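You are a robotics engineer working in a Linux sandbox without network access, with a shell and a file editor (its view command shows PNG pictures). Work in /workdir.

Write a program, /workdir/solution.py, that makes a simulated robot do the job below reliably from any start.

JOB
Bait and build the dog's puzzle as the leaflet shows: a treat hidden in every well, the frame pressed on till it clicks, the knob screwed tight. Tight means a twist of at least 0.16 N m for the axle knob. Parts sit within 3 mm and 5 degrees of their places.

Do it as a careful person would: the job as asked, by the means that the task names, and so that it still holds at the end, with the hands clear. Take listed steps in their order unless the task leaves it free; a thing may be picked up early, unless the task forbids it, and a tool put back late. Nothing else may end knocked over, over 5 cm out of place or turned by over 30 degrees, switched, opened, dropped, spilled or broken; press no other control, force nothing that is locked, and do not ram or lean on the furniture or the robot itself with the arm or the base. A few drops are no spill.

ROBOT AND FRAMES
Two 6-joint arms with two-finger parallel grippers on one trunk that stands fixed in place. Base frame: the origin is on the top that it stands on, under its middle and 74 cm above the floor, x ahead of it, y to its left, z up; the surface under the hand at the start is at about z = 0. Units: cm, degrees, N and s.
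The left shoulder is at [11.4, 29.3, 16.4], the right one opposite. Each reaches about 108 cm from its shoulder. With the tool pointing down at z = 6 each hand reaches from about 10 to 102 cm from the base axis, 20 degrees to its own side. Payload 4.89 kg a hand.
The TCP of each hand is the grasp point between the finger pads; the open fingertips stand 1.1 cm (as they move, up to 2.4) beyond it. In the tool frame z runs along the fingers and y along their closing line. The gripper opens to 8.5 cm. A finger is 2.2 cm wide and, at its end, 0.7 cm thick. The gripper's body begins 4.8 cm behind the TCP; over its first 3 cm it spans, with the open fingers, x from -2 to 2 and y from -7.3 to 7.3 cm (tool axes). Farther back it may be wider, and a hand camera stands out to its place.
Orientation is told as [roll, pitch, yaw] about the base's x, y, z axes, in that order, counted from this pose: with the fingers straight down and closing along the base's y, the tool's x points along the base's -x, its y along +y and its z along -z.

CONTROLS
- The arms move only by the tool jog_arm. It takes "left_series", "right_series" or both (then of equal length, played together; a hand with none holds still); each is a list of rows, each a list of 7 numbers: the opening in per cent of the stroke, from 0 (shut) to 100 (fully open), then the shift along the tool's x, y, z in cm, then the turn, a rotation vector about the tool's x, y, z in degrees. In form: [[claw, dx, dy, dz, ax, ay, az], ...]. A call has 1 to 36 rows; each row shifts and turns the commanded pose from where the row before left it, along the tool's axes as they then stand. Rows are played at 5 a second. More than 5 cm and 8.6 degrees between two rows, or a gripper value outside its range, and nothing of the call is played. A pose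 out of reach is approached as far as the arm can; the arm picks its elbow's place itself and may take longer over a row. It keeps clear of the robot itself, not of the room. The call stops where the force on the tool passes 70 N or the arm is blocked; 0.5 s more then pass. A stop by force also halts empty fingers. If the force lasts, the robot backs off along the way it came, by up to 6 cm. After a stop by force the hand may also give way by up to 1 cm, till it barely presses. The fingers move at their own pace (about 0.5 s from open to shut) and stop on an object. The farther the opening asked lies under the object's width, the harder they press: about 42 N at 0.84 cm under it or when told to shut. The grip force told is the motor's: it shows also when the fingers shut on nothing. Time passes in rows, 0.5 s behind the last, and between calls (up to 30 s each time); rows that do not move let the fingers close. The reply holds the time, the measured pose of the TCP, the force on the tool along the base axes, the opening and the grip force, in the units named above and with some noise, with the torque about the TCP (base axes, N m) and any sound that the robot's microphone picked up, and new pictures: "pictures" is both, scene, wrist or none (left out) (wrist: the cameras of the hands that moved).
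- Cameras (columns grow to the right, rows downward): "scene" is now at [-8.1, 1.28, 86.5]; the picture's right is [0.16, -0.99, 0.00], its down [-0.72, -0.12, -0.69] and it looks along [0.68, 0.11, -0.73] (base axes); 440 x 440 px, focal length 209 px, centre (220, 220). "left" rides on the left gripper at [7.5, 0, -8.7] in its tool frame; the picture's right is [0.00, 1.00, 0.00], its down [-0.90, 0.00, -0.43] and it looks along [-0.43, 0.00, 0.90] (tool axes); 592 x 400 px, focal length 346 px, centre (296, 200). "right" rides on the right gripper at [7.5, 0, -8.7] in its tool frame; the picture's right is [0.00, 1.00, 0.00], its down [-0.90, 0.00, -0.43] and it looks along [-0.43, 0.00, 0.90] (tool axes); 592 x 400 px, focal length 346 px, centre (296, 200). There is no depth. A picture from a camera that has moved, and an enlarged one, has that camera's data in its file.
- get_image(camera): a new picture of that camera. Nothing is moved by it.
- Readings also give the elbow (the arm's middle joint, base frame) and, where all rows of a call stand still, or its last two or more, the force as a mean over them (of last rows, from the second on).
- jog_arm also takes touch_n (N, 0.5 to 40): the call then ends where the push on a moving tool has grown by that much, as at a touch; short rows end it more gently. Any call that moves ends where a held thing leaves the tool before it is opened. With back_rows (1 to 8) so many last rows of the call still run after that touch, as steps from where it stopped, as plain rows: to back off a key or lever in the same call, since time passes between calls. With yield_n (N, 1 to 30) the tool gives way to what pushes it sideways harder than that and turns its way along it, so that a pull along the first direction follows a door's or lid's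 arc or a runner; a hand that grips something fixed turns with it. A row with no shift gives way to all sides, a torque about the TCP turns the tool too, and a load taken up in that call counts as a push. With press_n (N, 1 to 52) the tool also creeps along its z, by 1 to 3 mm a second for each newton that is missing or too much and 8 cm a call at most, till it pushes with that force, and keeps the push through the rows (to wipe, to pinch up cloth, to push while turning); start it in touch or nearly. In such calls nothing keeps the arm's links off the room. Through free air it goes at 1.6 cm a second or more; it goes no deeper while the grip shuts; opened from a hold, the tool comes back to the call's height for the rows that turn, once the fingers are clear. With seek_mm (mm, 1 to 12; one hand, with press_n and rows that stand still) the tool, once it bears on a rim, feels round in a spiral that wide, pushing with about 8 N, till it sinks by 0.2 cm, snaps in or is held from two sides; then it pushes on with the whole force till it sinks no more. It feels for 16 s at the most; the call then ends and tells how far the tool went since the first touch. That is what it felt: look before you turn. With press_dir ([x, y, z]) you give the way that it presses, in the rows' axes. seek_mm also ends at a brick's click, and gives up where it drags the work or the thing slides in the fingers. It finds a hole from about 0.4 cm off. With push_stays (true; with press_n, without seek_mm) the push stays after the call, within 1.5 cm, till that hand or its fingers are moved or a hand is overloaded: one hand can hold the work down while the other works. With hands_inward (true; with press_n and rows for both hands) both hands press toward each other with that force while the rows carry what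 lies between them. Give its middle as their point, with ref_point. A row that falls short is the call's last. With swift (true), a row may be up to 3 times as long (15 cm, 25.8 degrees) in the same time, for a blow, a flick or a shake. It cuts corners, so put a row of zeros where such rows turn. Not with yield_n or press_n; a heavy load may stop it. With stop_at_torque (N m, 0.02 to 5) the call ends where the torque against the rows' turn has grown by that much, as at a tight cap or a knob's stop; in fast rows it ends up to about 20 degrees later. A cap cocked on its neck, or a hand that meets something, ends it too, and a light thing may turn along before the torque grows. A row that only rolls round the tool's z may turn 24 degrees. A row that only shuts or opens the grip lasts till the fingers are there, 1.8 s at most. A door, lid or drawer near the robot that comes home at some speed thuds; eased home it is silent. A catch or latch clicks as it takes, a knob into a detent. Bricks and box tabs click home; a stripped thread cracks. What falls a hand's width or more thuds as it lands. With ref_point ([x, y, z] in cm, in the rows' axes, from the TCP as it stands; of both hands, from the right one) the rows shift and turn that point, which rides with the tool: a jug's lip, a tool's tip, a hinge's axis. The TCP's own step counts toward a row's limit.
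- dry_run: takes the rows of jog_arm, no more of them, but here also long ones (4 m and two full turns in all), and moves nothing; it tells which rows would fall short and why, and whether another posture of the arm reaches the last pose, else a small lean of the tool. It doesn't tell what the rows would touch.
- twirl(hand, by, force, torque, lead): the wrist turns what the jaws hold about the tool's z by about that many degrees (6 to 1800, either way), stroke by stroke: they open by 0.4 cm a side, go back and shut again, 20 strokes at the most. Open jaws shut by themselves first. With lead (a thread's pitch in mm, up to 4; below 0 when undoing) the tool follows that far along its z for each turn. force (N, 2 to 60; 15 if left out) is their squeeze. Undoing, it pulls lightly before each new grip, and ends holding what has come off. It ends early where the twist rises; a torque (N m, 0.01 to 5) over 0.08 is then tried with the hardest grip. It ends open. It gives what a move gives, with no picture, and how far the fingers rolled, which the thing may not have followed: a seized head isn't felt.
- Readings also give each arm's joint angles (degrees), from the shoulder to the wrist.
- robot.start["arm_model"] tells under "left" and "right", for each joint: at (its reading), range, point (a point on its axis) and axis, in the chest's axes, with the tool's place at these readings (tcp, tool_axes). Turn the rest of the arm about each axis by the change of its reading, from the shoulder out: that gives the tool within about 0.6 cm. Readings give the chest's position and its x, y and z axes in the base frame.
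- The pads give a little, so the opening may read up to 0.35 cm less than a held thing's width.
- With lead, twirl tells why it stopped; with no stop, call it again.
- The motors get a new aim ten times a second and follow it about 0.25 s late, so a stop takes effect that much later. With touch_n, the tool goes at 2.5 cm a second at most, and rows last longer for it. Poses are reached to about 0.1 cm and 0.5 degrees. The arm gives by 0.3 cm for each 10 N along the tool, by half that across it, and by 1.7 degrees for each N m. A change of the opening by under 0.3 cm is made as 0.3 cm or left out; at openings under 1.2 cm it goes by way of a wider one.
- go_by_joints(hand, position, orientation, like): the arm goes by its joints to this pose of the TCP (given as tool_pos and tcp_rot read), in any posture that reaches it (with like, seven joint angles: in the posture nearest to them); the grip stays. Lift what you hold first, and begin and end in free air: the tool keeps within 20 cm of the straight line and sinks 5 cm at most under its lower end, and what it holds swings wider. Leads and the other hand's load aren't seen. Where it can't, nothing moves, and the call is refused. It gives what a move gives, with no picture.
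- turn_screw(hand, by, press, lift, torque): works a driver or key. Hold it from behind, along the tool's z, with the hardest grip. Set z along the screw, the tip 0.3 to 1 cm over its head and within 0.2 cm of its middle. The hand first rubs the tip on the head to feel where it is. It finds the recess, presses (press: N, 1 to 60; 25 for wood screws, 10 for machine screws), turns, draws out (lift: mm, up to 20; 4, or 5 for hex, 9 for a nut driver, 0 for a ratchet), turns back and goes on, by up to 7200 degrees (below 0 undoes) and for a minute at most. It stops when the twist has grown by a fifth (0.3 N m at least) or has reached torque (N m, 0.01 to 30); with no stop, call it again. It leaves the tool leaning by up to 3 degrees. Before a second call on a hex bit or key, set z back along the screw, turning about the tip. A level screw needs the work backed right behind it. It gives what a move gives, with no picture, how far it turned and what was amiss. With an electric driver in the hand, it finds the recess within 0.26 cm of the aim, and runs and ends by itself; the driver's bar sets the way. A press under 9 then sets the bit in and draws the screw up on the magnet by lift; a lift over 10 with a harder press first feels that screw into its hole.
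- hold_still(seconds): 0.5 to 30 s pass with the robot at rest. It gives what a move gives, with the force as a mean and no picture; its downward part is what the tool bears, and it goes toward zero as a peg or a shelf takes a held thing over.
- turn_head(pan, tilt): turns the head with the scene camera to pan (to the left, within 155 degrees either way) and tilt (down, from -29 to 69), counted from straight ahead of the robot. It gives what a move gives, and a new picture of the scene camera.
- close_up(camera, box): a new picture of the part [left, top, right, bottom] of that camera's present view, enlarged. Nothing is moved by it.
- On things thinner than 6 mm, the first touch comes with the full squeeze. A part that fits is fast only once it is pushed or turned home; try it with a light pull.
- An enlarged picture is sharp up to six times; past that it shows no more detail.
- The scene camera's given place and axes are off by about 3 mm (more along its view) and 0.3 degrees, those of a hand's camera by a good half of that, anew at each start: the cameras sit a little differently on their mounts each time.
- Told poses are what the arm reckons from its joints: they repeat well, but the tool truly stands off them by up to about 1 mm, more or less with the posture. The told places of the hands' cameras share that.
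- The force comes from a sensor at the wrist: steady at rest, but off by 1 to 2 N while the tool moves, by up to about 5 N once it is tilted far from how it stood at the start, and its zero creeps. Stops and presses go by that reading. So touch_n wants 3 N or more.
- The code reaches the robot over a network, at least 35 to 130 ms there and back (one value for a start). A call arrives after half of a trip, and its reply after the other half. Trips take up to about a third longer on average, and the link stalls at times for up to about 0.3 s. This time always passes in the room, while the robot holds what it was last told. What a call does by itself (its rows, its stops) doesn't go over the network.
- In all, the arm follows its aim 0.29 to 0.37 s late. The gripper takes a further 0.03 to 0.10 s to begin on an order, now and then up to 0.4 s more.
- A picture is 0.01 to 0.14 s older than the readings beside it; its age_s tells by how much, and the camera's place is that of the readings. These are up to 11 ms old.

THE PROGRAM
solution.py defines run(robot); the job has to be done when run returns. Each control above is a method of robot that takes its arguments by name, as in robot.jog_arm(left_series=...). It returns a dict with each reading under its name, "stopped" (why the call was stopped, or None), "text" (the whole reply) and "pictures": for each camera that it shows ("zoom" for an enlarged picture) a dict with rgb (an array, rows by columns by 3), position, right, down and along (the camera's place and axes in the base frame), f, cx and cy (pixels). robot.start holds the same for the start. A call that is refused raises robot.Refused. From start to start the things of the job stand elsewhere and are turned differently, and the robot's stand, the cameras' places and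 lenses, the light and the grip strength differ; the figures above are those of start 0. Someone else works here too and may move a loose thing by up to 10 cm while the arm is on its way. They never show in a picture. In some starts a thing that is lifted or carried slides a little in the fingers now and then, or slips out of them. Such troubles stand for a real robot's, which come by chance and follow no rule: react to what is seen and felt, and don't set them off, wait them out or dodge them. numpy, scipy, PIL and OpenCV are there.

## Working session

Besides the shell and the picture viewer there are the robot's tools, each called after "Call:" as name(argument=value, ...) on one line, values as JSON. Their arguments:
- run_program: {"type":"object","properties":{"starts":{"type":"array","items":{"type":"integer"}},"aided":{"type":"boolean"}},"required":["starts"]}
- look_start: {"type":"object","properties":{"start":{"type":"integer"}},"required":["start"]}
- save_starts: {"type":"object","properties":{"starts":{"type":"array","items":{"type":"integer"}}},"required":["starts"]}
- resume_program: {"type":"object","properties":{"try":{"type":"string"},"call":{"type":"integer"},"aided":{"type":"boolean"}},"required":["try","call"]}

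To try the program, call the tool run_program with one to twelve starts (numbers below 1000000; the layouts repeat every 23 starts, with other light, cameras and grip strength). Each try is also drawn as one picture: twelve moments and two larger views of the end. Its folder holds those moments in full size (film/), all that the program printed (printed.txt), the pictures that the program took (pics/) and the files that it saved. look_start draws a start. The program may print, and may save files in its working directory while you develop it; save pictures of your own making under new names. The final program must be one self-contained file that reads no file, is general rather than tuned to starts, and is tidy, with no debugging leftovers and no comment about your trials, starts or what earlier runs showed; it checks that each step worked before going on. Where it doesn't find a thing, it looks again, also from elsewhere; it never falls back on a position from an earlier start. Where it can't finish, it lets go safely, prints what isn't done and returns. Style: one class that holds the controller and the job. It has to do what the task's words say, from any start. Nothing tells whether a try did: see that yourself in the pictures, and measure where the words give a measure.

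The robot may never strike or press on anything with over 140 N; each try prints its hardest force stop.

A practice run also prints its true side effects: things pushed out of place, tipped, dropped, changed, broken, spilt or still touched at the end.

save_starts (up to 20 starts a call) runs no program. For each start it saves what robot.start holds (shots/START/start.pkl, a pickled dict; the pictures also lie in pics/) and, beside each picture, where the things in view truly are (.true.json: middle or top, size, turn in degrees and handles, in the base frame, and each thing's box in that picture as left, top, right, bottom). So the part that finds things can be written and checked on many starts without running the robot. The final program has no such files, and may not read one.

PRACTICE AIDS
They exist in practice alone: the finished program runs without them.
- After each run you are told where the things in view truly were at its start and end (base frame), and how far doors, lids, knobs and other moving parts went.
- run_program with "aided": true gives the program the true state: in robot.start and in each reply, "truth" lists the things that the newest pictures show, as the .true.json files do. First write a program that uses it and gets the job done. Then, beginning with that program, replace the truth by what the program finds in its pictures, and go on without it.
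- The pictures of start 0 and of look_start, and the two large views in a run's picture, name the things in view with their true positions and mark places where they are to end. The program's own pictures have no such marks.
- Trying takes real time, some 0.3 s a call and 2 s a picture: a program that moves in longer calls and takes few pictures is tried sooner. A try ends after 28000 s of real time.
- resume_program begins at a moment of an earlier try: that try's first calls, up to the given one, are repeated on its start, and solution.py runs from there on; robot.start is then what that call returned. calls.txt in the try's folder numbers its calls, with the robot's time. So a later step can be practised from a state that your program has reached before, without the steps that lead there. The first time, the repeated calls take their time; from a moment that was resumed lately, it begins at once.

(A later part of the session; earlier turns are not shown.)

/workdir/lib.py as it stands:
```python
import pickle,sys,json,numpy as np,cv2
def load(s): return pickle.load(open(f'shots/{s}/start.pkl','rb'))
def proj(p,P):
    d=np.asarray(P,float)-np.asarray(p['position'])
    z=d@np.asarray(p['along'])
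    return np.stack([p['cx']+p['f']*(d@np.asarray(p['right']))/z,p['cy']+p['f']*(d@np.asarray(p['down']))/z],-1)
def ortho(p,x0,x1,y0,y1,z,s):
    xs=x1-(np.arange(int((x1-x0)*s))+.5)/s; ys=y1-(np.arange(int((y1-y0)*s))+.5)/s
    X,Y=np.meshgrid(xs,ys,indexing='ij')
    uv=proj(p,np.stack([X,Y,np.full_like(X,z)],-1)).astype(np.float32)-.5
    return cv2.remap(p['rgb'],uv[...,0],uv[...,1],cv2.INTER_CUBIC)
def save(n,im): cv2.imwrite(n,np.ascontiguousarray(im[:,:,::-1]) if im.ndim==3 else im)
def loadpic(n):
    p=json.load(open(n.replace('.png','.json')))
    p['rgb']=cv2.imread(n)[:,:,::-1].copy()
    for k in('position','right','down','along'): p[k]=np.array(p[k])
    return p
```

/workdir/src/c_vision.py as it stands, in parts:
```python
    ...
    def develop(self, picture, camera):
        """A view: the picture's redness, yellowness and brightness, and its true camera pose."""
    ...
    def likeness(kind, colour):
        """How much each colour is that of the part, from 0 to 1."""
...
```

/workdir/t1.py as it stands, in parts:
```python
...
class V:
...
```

View /workdir/pics/ov1.png

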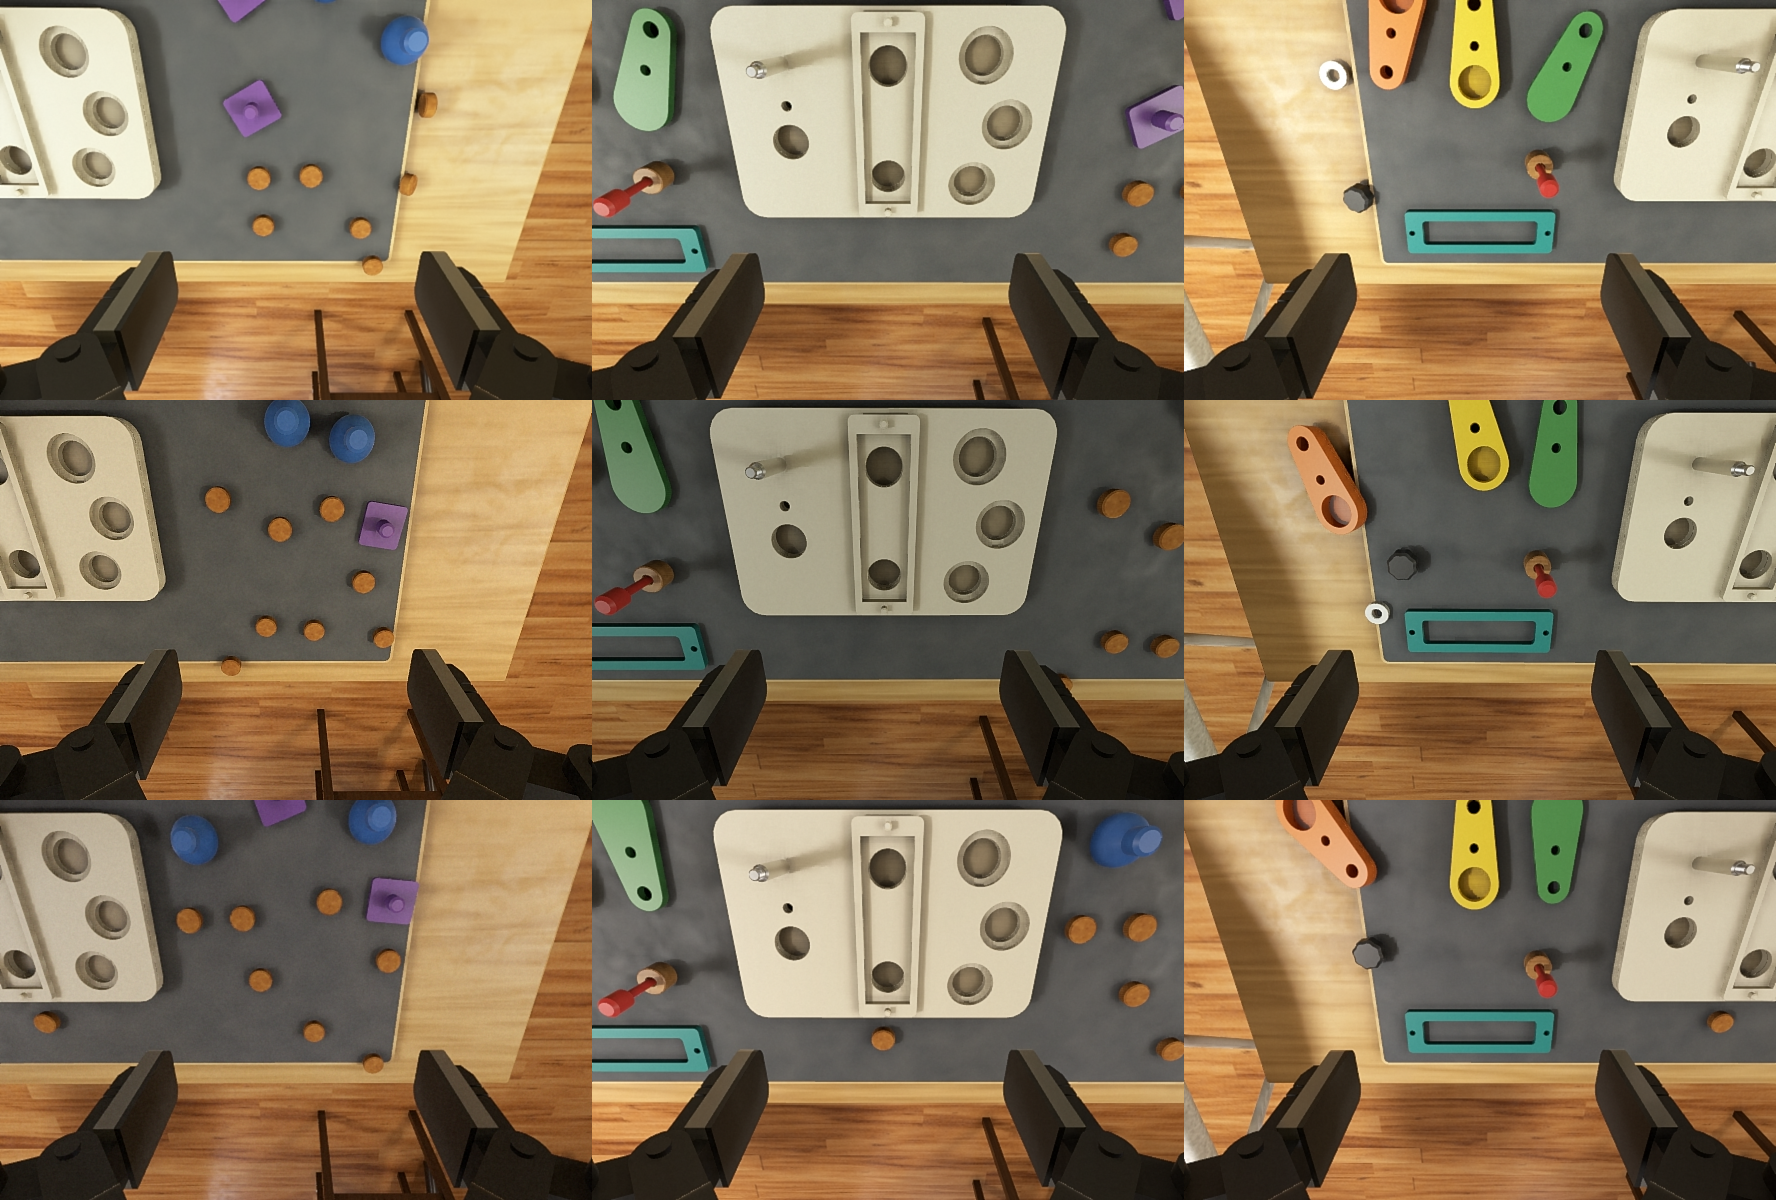

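View /workdir/pics/ov2.png

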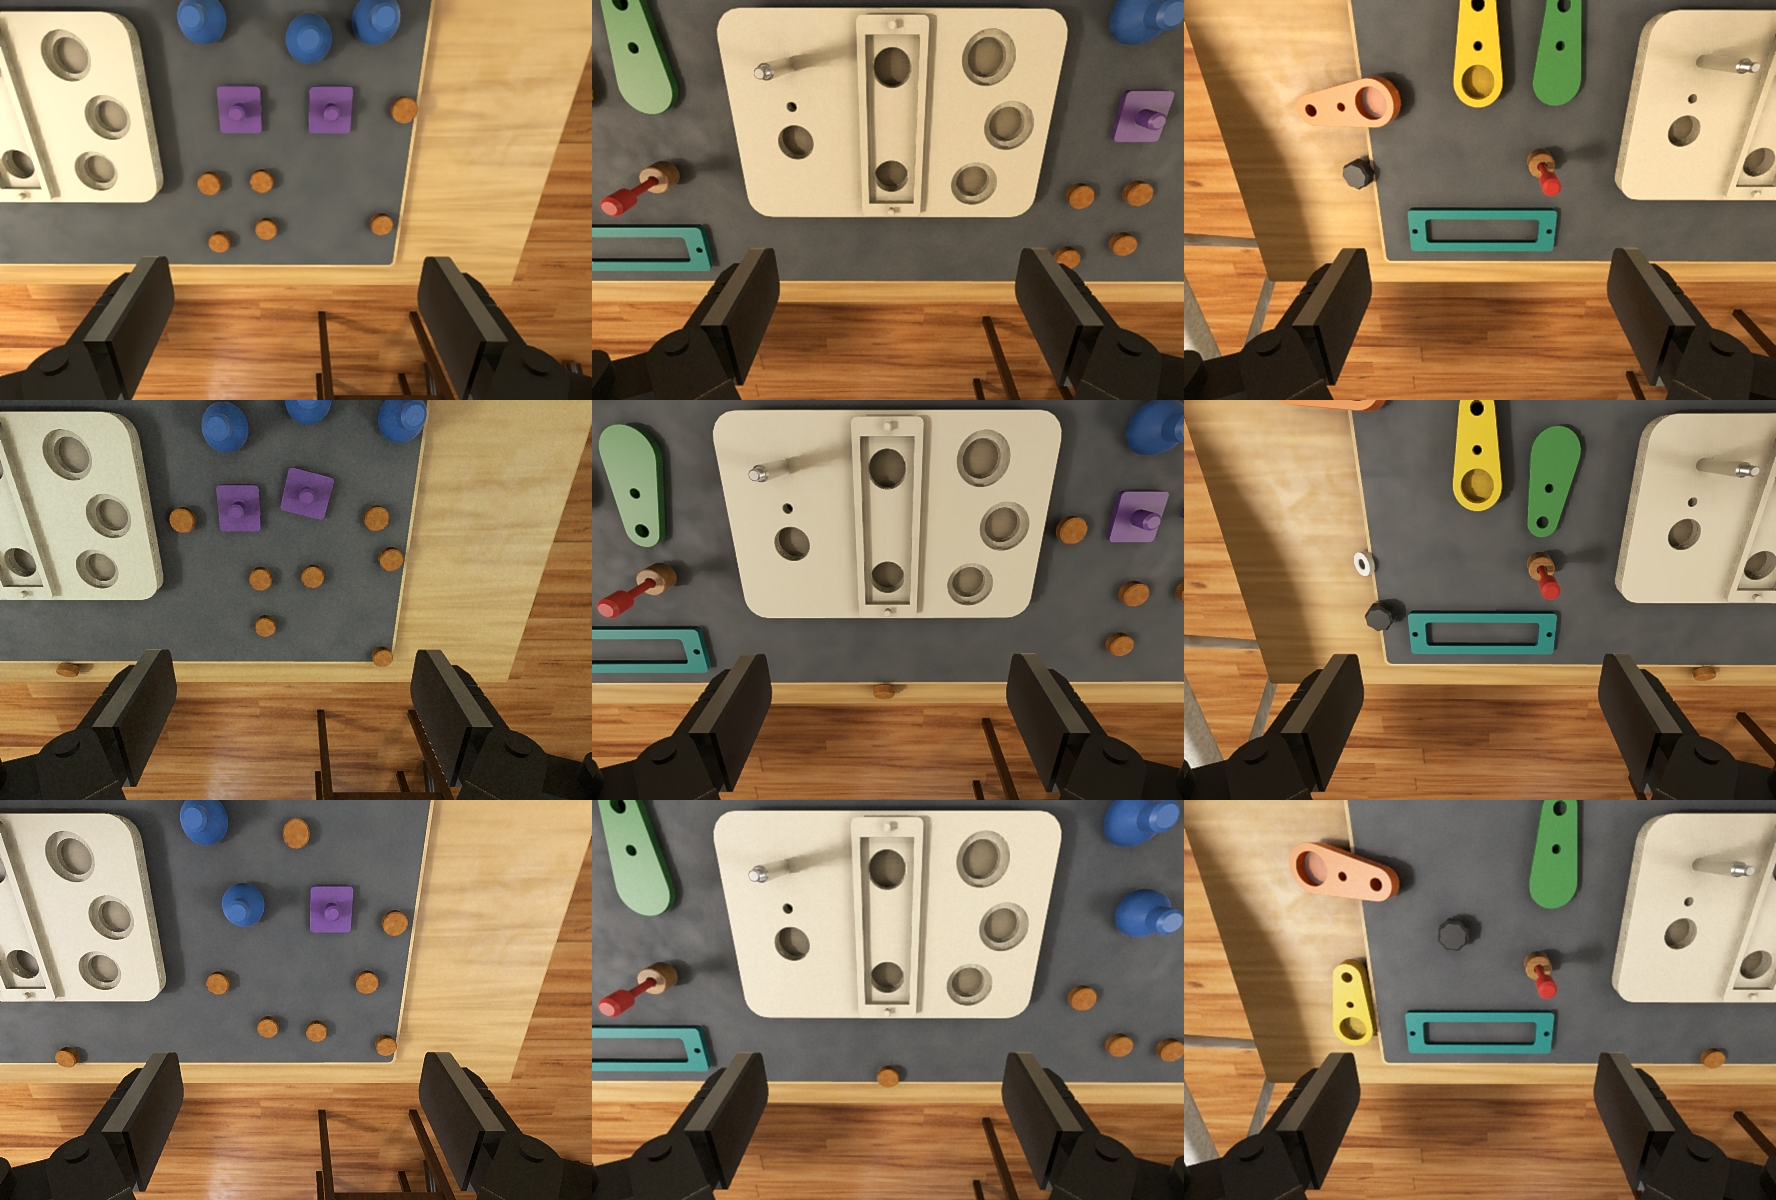

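```bash
cd /workdir && python3 -c "
from lib import *
s=load(0); m=s['arm_model']['left']
print(m.keys() if isinstance(m,dict) else type(m))
print(m)
"; python3 t2.py
```

```text
dict_keys(['at', 'range', 'point', 'axis', 'slides', 'tcp', 'tool_axes'])
{'at': [-22.93, -12.93, 0.01, 109.05, 96.09, 89.99, -22.93], 'range': [[-170.0, 170.0], [-95.0, 112.0], [0.0, 0.0], [2.0, 164.0], [-66.0, 273.0], [-170.0, 170.0], [-175.0, 175.0]], 'point': [[6.0, 42.0, 0.0], [11.38, 29.29, 0.0], [11.38, 29.29, 0.0], [-2.49, 37.65, 41.43], [33.41, 52.84, 37.25], [38.36, 41.14, 37.25], [47.56, 45.03, 27.25]], 'axis': [[0.0, 0.0, -1.0], [-0.3897, 0.921, 0.0], [0.0, 0.0, 0.0], [-0.3897, 0.921, 0.0], [0.3897, -0.921, 0.0], [0.921, 0.3897, -0.0004], [0.0002, 0.0004, 1.0]], 'slides': [False, False, False, False, False, False, False], 'tcp': [47.56, 45.03, 13.04], 'tool_axes': [[-1.0, 0.0, 0.0002], [0.0, 1.0, -0.0004], [-0.0002, -0.0004, -1.0]]}
0 [50.  8.] [32.1  2.9] n<0: 0 start 2.5 [1.1 5.3] [3.5 6.6] [0.2 5. ] [1.8 5.7] [3.5 6.6]
1 [50.  3.] [28.2 10.1] n<0: 9 start 0.9 [-5.3  2.7] [-3.3  2.8] [-1.7  2.9] [-0.1  3.3] [1.5 4.2]
2 [50. -2.] [29.2 -0.1] n<0: 0 start 3.6 [2.  5.7] [2.  5.6] [-1.8  5.1] [0.1 5.3] [2.  5.6]
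3 [50.  8.] [29.4  4.5] n<0: 7 start 3.3 [-2.2  3.3] [1.5 4.7] [-1.8  3.4] [0.1 4. ] [2. 5.]
4 [45. 13.] [26.1  1. ] n<0: 2 start 0.0 [-0.1  3.1] [0.8 4. ] [-2.9  0.9] [-1.   2.3] [0.8 4. ]
5 [50.  8.] [28.  0.] n<0: 0 start 1.4 [1.5 4. ] [1.5 4. ] [-1.7  2.3] [-0.2  3. ] [1.5 4. ]
6 [50. -2.] [29.2  3.8] n<0: 2 start 2.0 [-0.7  3.7] [2.1 4.6] [-0.9  3.7] [0.6 4. ] [2.1 4.6]
7 [50.  8.] [27.7  5.7] n<0: 10 start 2.3 [-3.4  1.2] [-0.2  2.6] [-2.1  1.5] [-0.4  2.4] [1.3 3.7]
8 [50.  8.] [29.3  9.1] n<0: 9 start -0.1 [-5.   3.2] [-2.3  3.3] [-1.5  3.4] [0.2 4. ] [2.  4.9]
9 [50.  8.] [28.8  1.2] n<0: 0 start 3.8 [0.9 3.8] [1.8 4.5] [-1.4  2.7] [0.2 3.4] [1.8 4.5]
10 [50.  8.] [29.   6.2] n<0: 11 start 2.5 [-3.3  1.5] [-1.1  3. ] [-2.5  2.1] [-0.9  3.1] [0.9 4.4]
11 [50. 13.] [32.  16.7] n<0: 8 start 1.0 [-5.4  5.1] [-4.2  5.1] [0.3 5.4] [2. 6.] [3.5 6.8]
12 [50.  8.] [31.1 11.1] n<0: 7 start 2.0 [-4.9  4.6] [-2.7  4.5] [0.4 4.7] [1.5 5.3] [1.6 6.1]
13 [50.  8.] [29.1 11. ] n<0: 10 start 0.4 [-4.6  4. ] [-3.6  4.4] [-1.1  4.6] [0.3 4.9] [2.  4.9]
14 [50.  8.] [31.7 14. ] n<0: 6 start 2.9 [-4.6  6. ] [-1.7  6.3] [0.8 6.7] [1.9 7. ] [3.2 6.7]
15 [50.  8.] [31.   8.8] n<0: 7 start 0.6 [-4.6  5.1] [-1.5  5.3] [-1.1  5.3] [0.4 5.7] [2.1 6.5]
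16 [50. 13.] [28.3 12.3] n<0: 11 start 2.5 [-5.1  2.1] [-4.5  2.2] [-2.   2.5] [-0.1  3.2] [1.6 3.9]
17 [50. -2.] [28.3  1.5] n<0: 0 start 6.2 [0.5 5.2] [1.6 5.3] [-1.4  4.9] [0.1 5.1] [1.6 5.3]
18 [50. -2.] [31.1  2.7] n<0: 0 start 4.8 [2.1 5.4] [2.9 6. ] [1.3 5.3] [2.6 5.5] [2.9 6. ]
19 [50. -2.] [31.2 -0.5] n<0: 1 start 6.7 [-0.2  7. ] [-0.3  6.9] [-0.5  6.5] [-0.4  6.6] [-0.3  6.9]
20 [50. 13.] [29.   9.9] n<0: 11 start 1.4 [-5.   2.9] [-3.3  3.1] [-1.8  3.2] [0.1 3.8] [2.  4.3]
21 [50.  8.] [31.6 -0.6] n<0: 0 start 5.5 [2.6 6.3] [2.3 6.6] [-0.1  7. ] [1.7 7.2] [2.3 6.6]
22 [50.  8.] [28.7  1.1] n<0: 0 start 3.7 [0.9 3.5] [1.9 4.3] [-1.6  1.6] [0.1 2.8] [1.9 4.3]
```

```bash
cd /workdir
cat > t5.py <<'E'
from t1 import *
CAL=pickle.load(open('cal.pkl','rb'))
rows=[]
for s in (1,3,14,19):
    D=pickle.load(open(f'runs/009_start{s}/data.pkl','rb')); v=V(); r=[]
    for h,i,kinds in(('left',5,[('treat','slider','cone')]),('right',0,[('orange cup','yellow cup','treat'),('pin','lid','frame'),('knob','ring','ring')])):
        v.mount[h],v.grey[h],b=CAL[s,h]; p=D['cal'][i][1]; v.now=p['read']; view=v.develop(p,h)
        for ks in kinds: r.append((np.dstack([v.likeness(k,view['colour']) for k in ks])*255).astype(np.uint8)[:300,:480] if h=='right' else (np.dstack([v.likeness(k,view['colour']) for k in ks])*255).astype(np.uint8)[:300,50:530])
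    rows.append(np.hstack(r))
save('pics/z1.png',np.vstack(rows))
E
python3 t5.py
```

```text
(no output)
```

View /workdir/pics/z1.png

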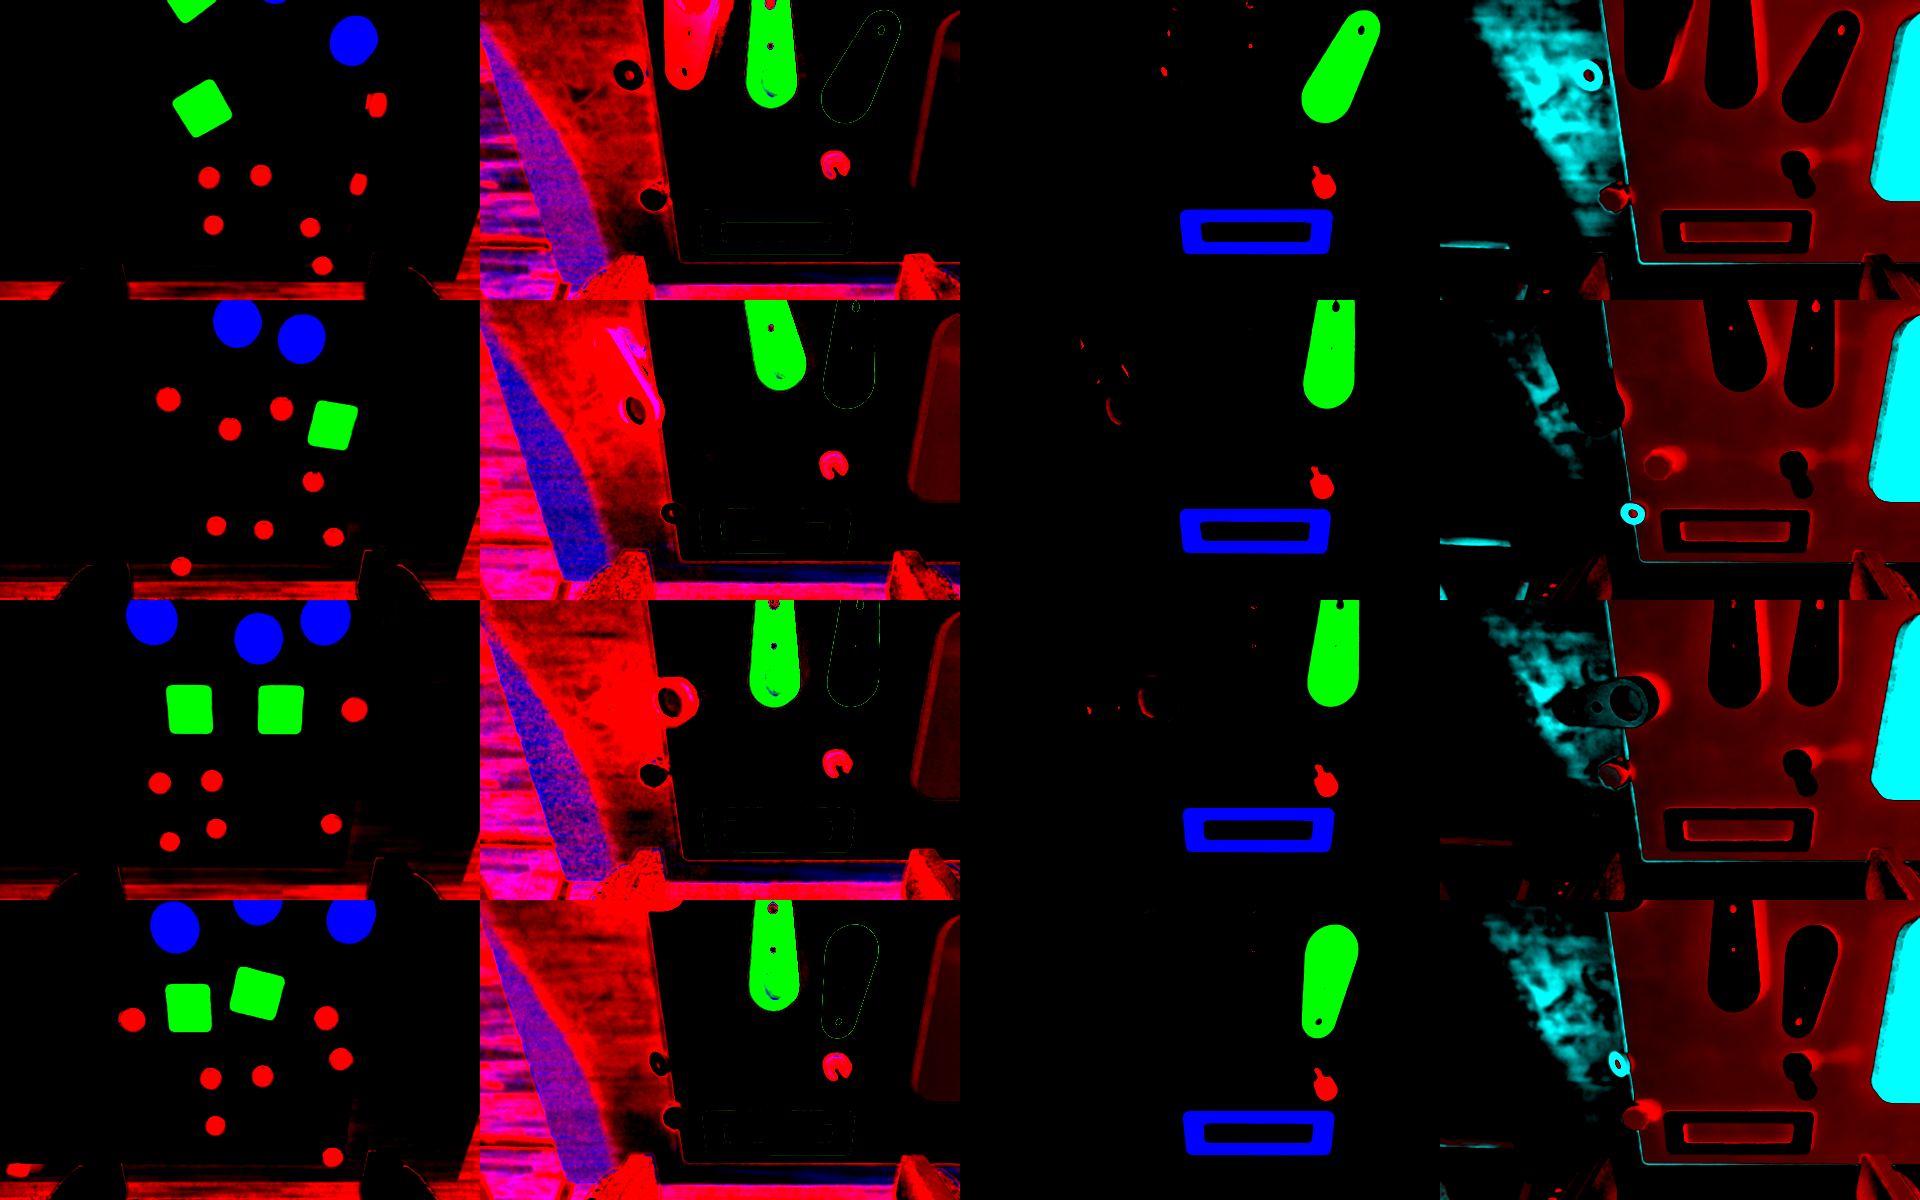

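```bash
cd /workdir && cat > t5.py <<'E'
from t1 import *
CAL=pickle.load(open('cal.pkl','rb'))
rows=[]
for s in (1,3,14,21):
    D=pickle.load(open(f'runs/009_start{s}/data.pkl','rb')); v=V(); r=[]; h='right'
    v.mount[h],v.grey[h],b=CAL[s,h]; p=D['cal'][0][1]; v.now=p['read']; view=v.develop(p,h)
    red,yel,br=np.moveaxis(view['colour'],-1,0)
    def g(x,a,b): return np.repeat((np.clip((x-a)/(b-a),0,1)*255).astype(np.uint8)[...,None],3,2)
    ims=[p['rgb'],g(red-.65*yel,-.05,.3),g(np.arctan2(red,yel+.05),.3,.9),g(abs(red)+abs(yel),.5,0),g(br,-1.2,.4),g(yel,-.15,.15)]
    rows.append(np.hstack([i[:280,40:350] for i in ims]))
save('pics/z1.png',np.vstack(rows))
E
python3 t5.py
```

```text
(no output)
```

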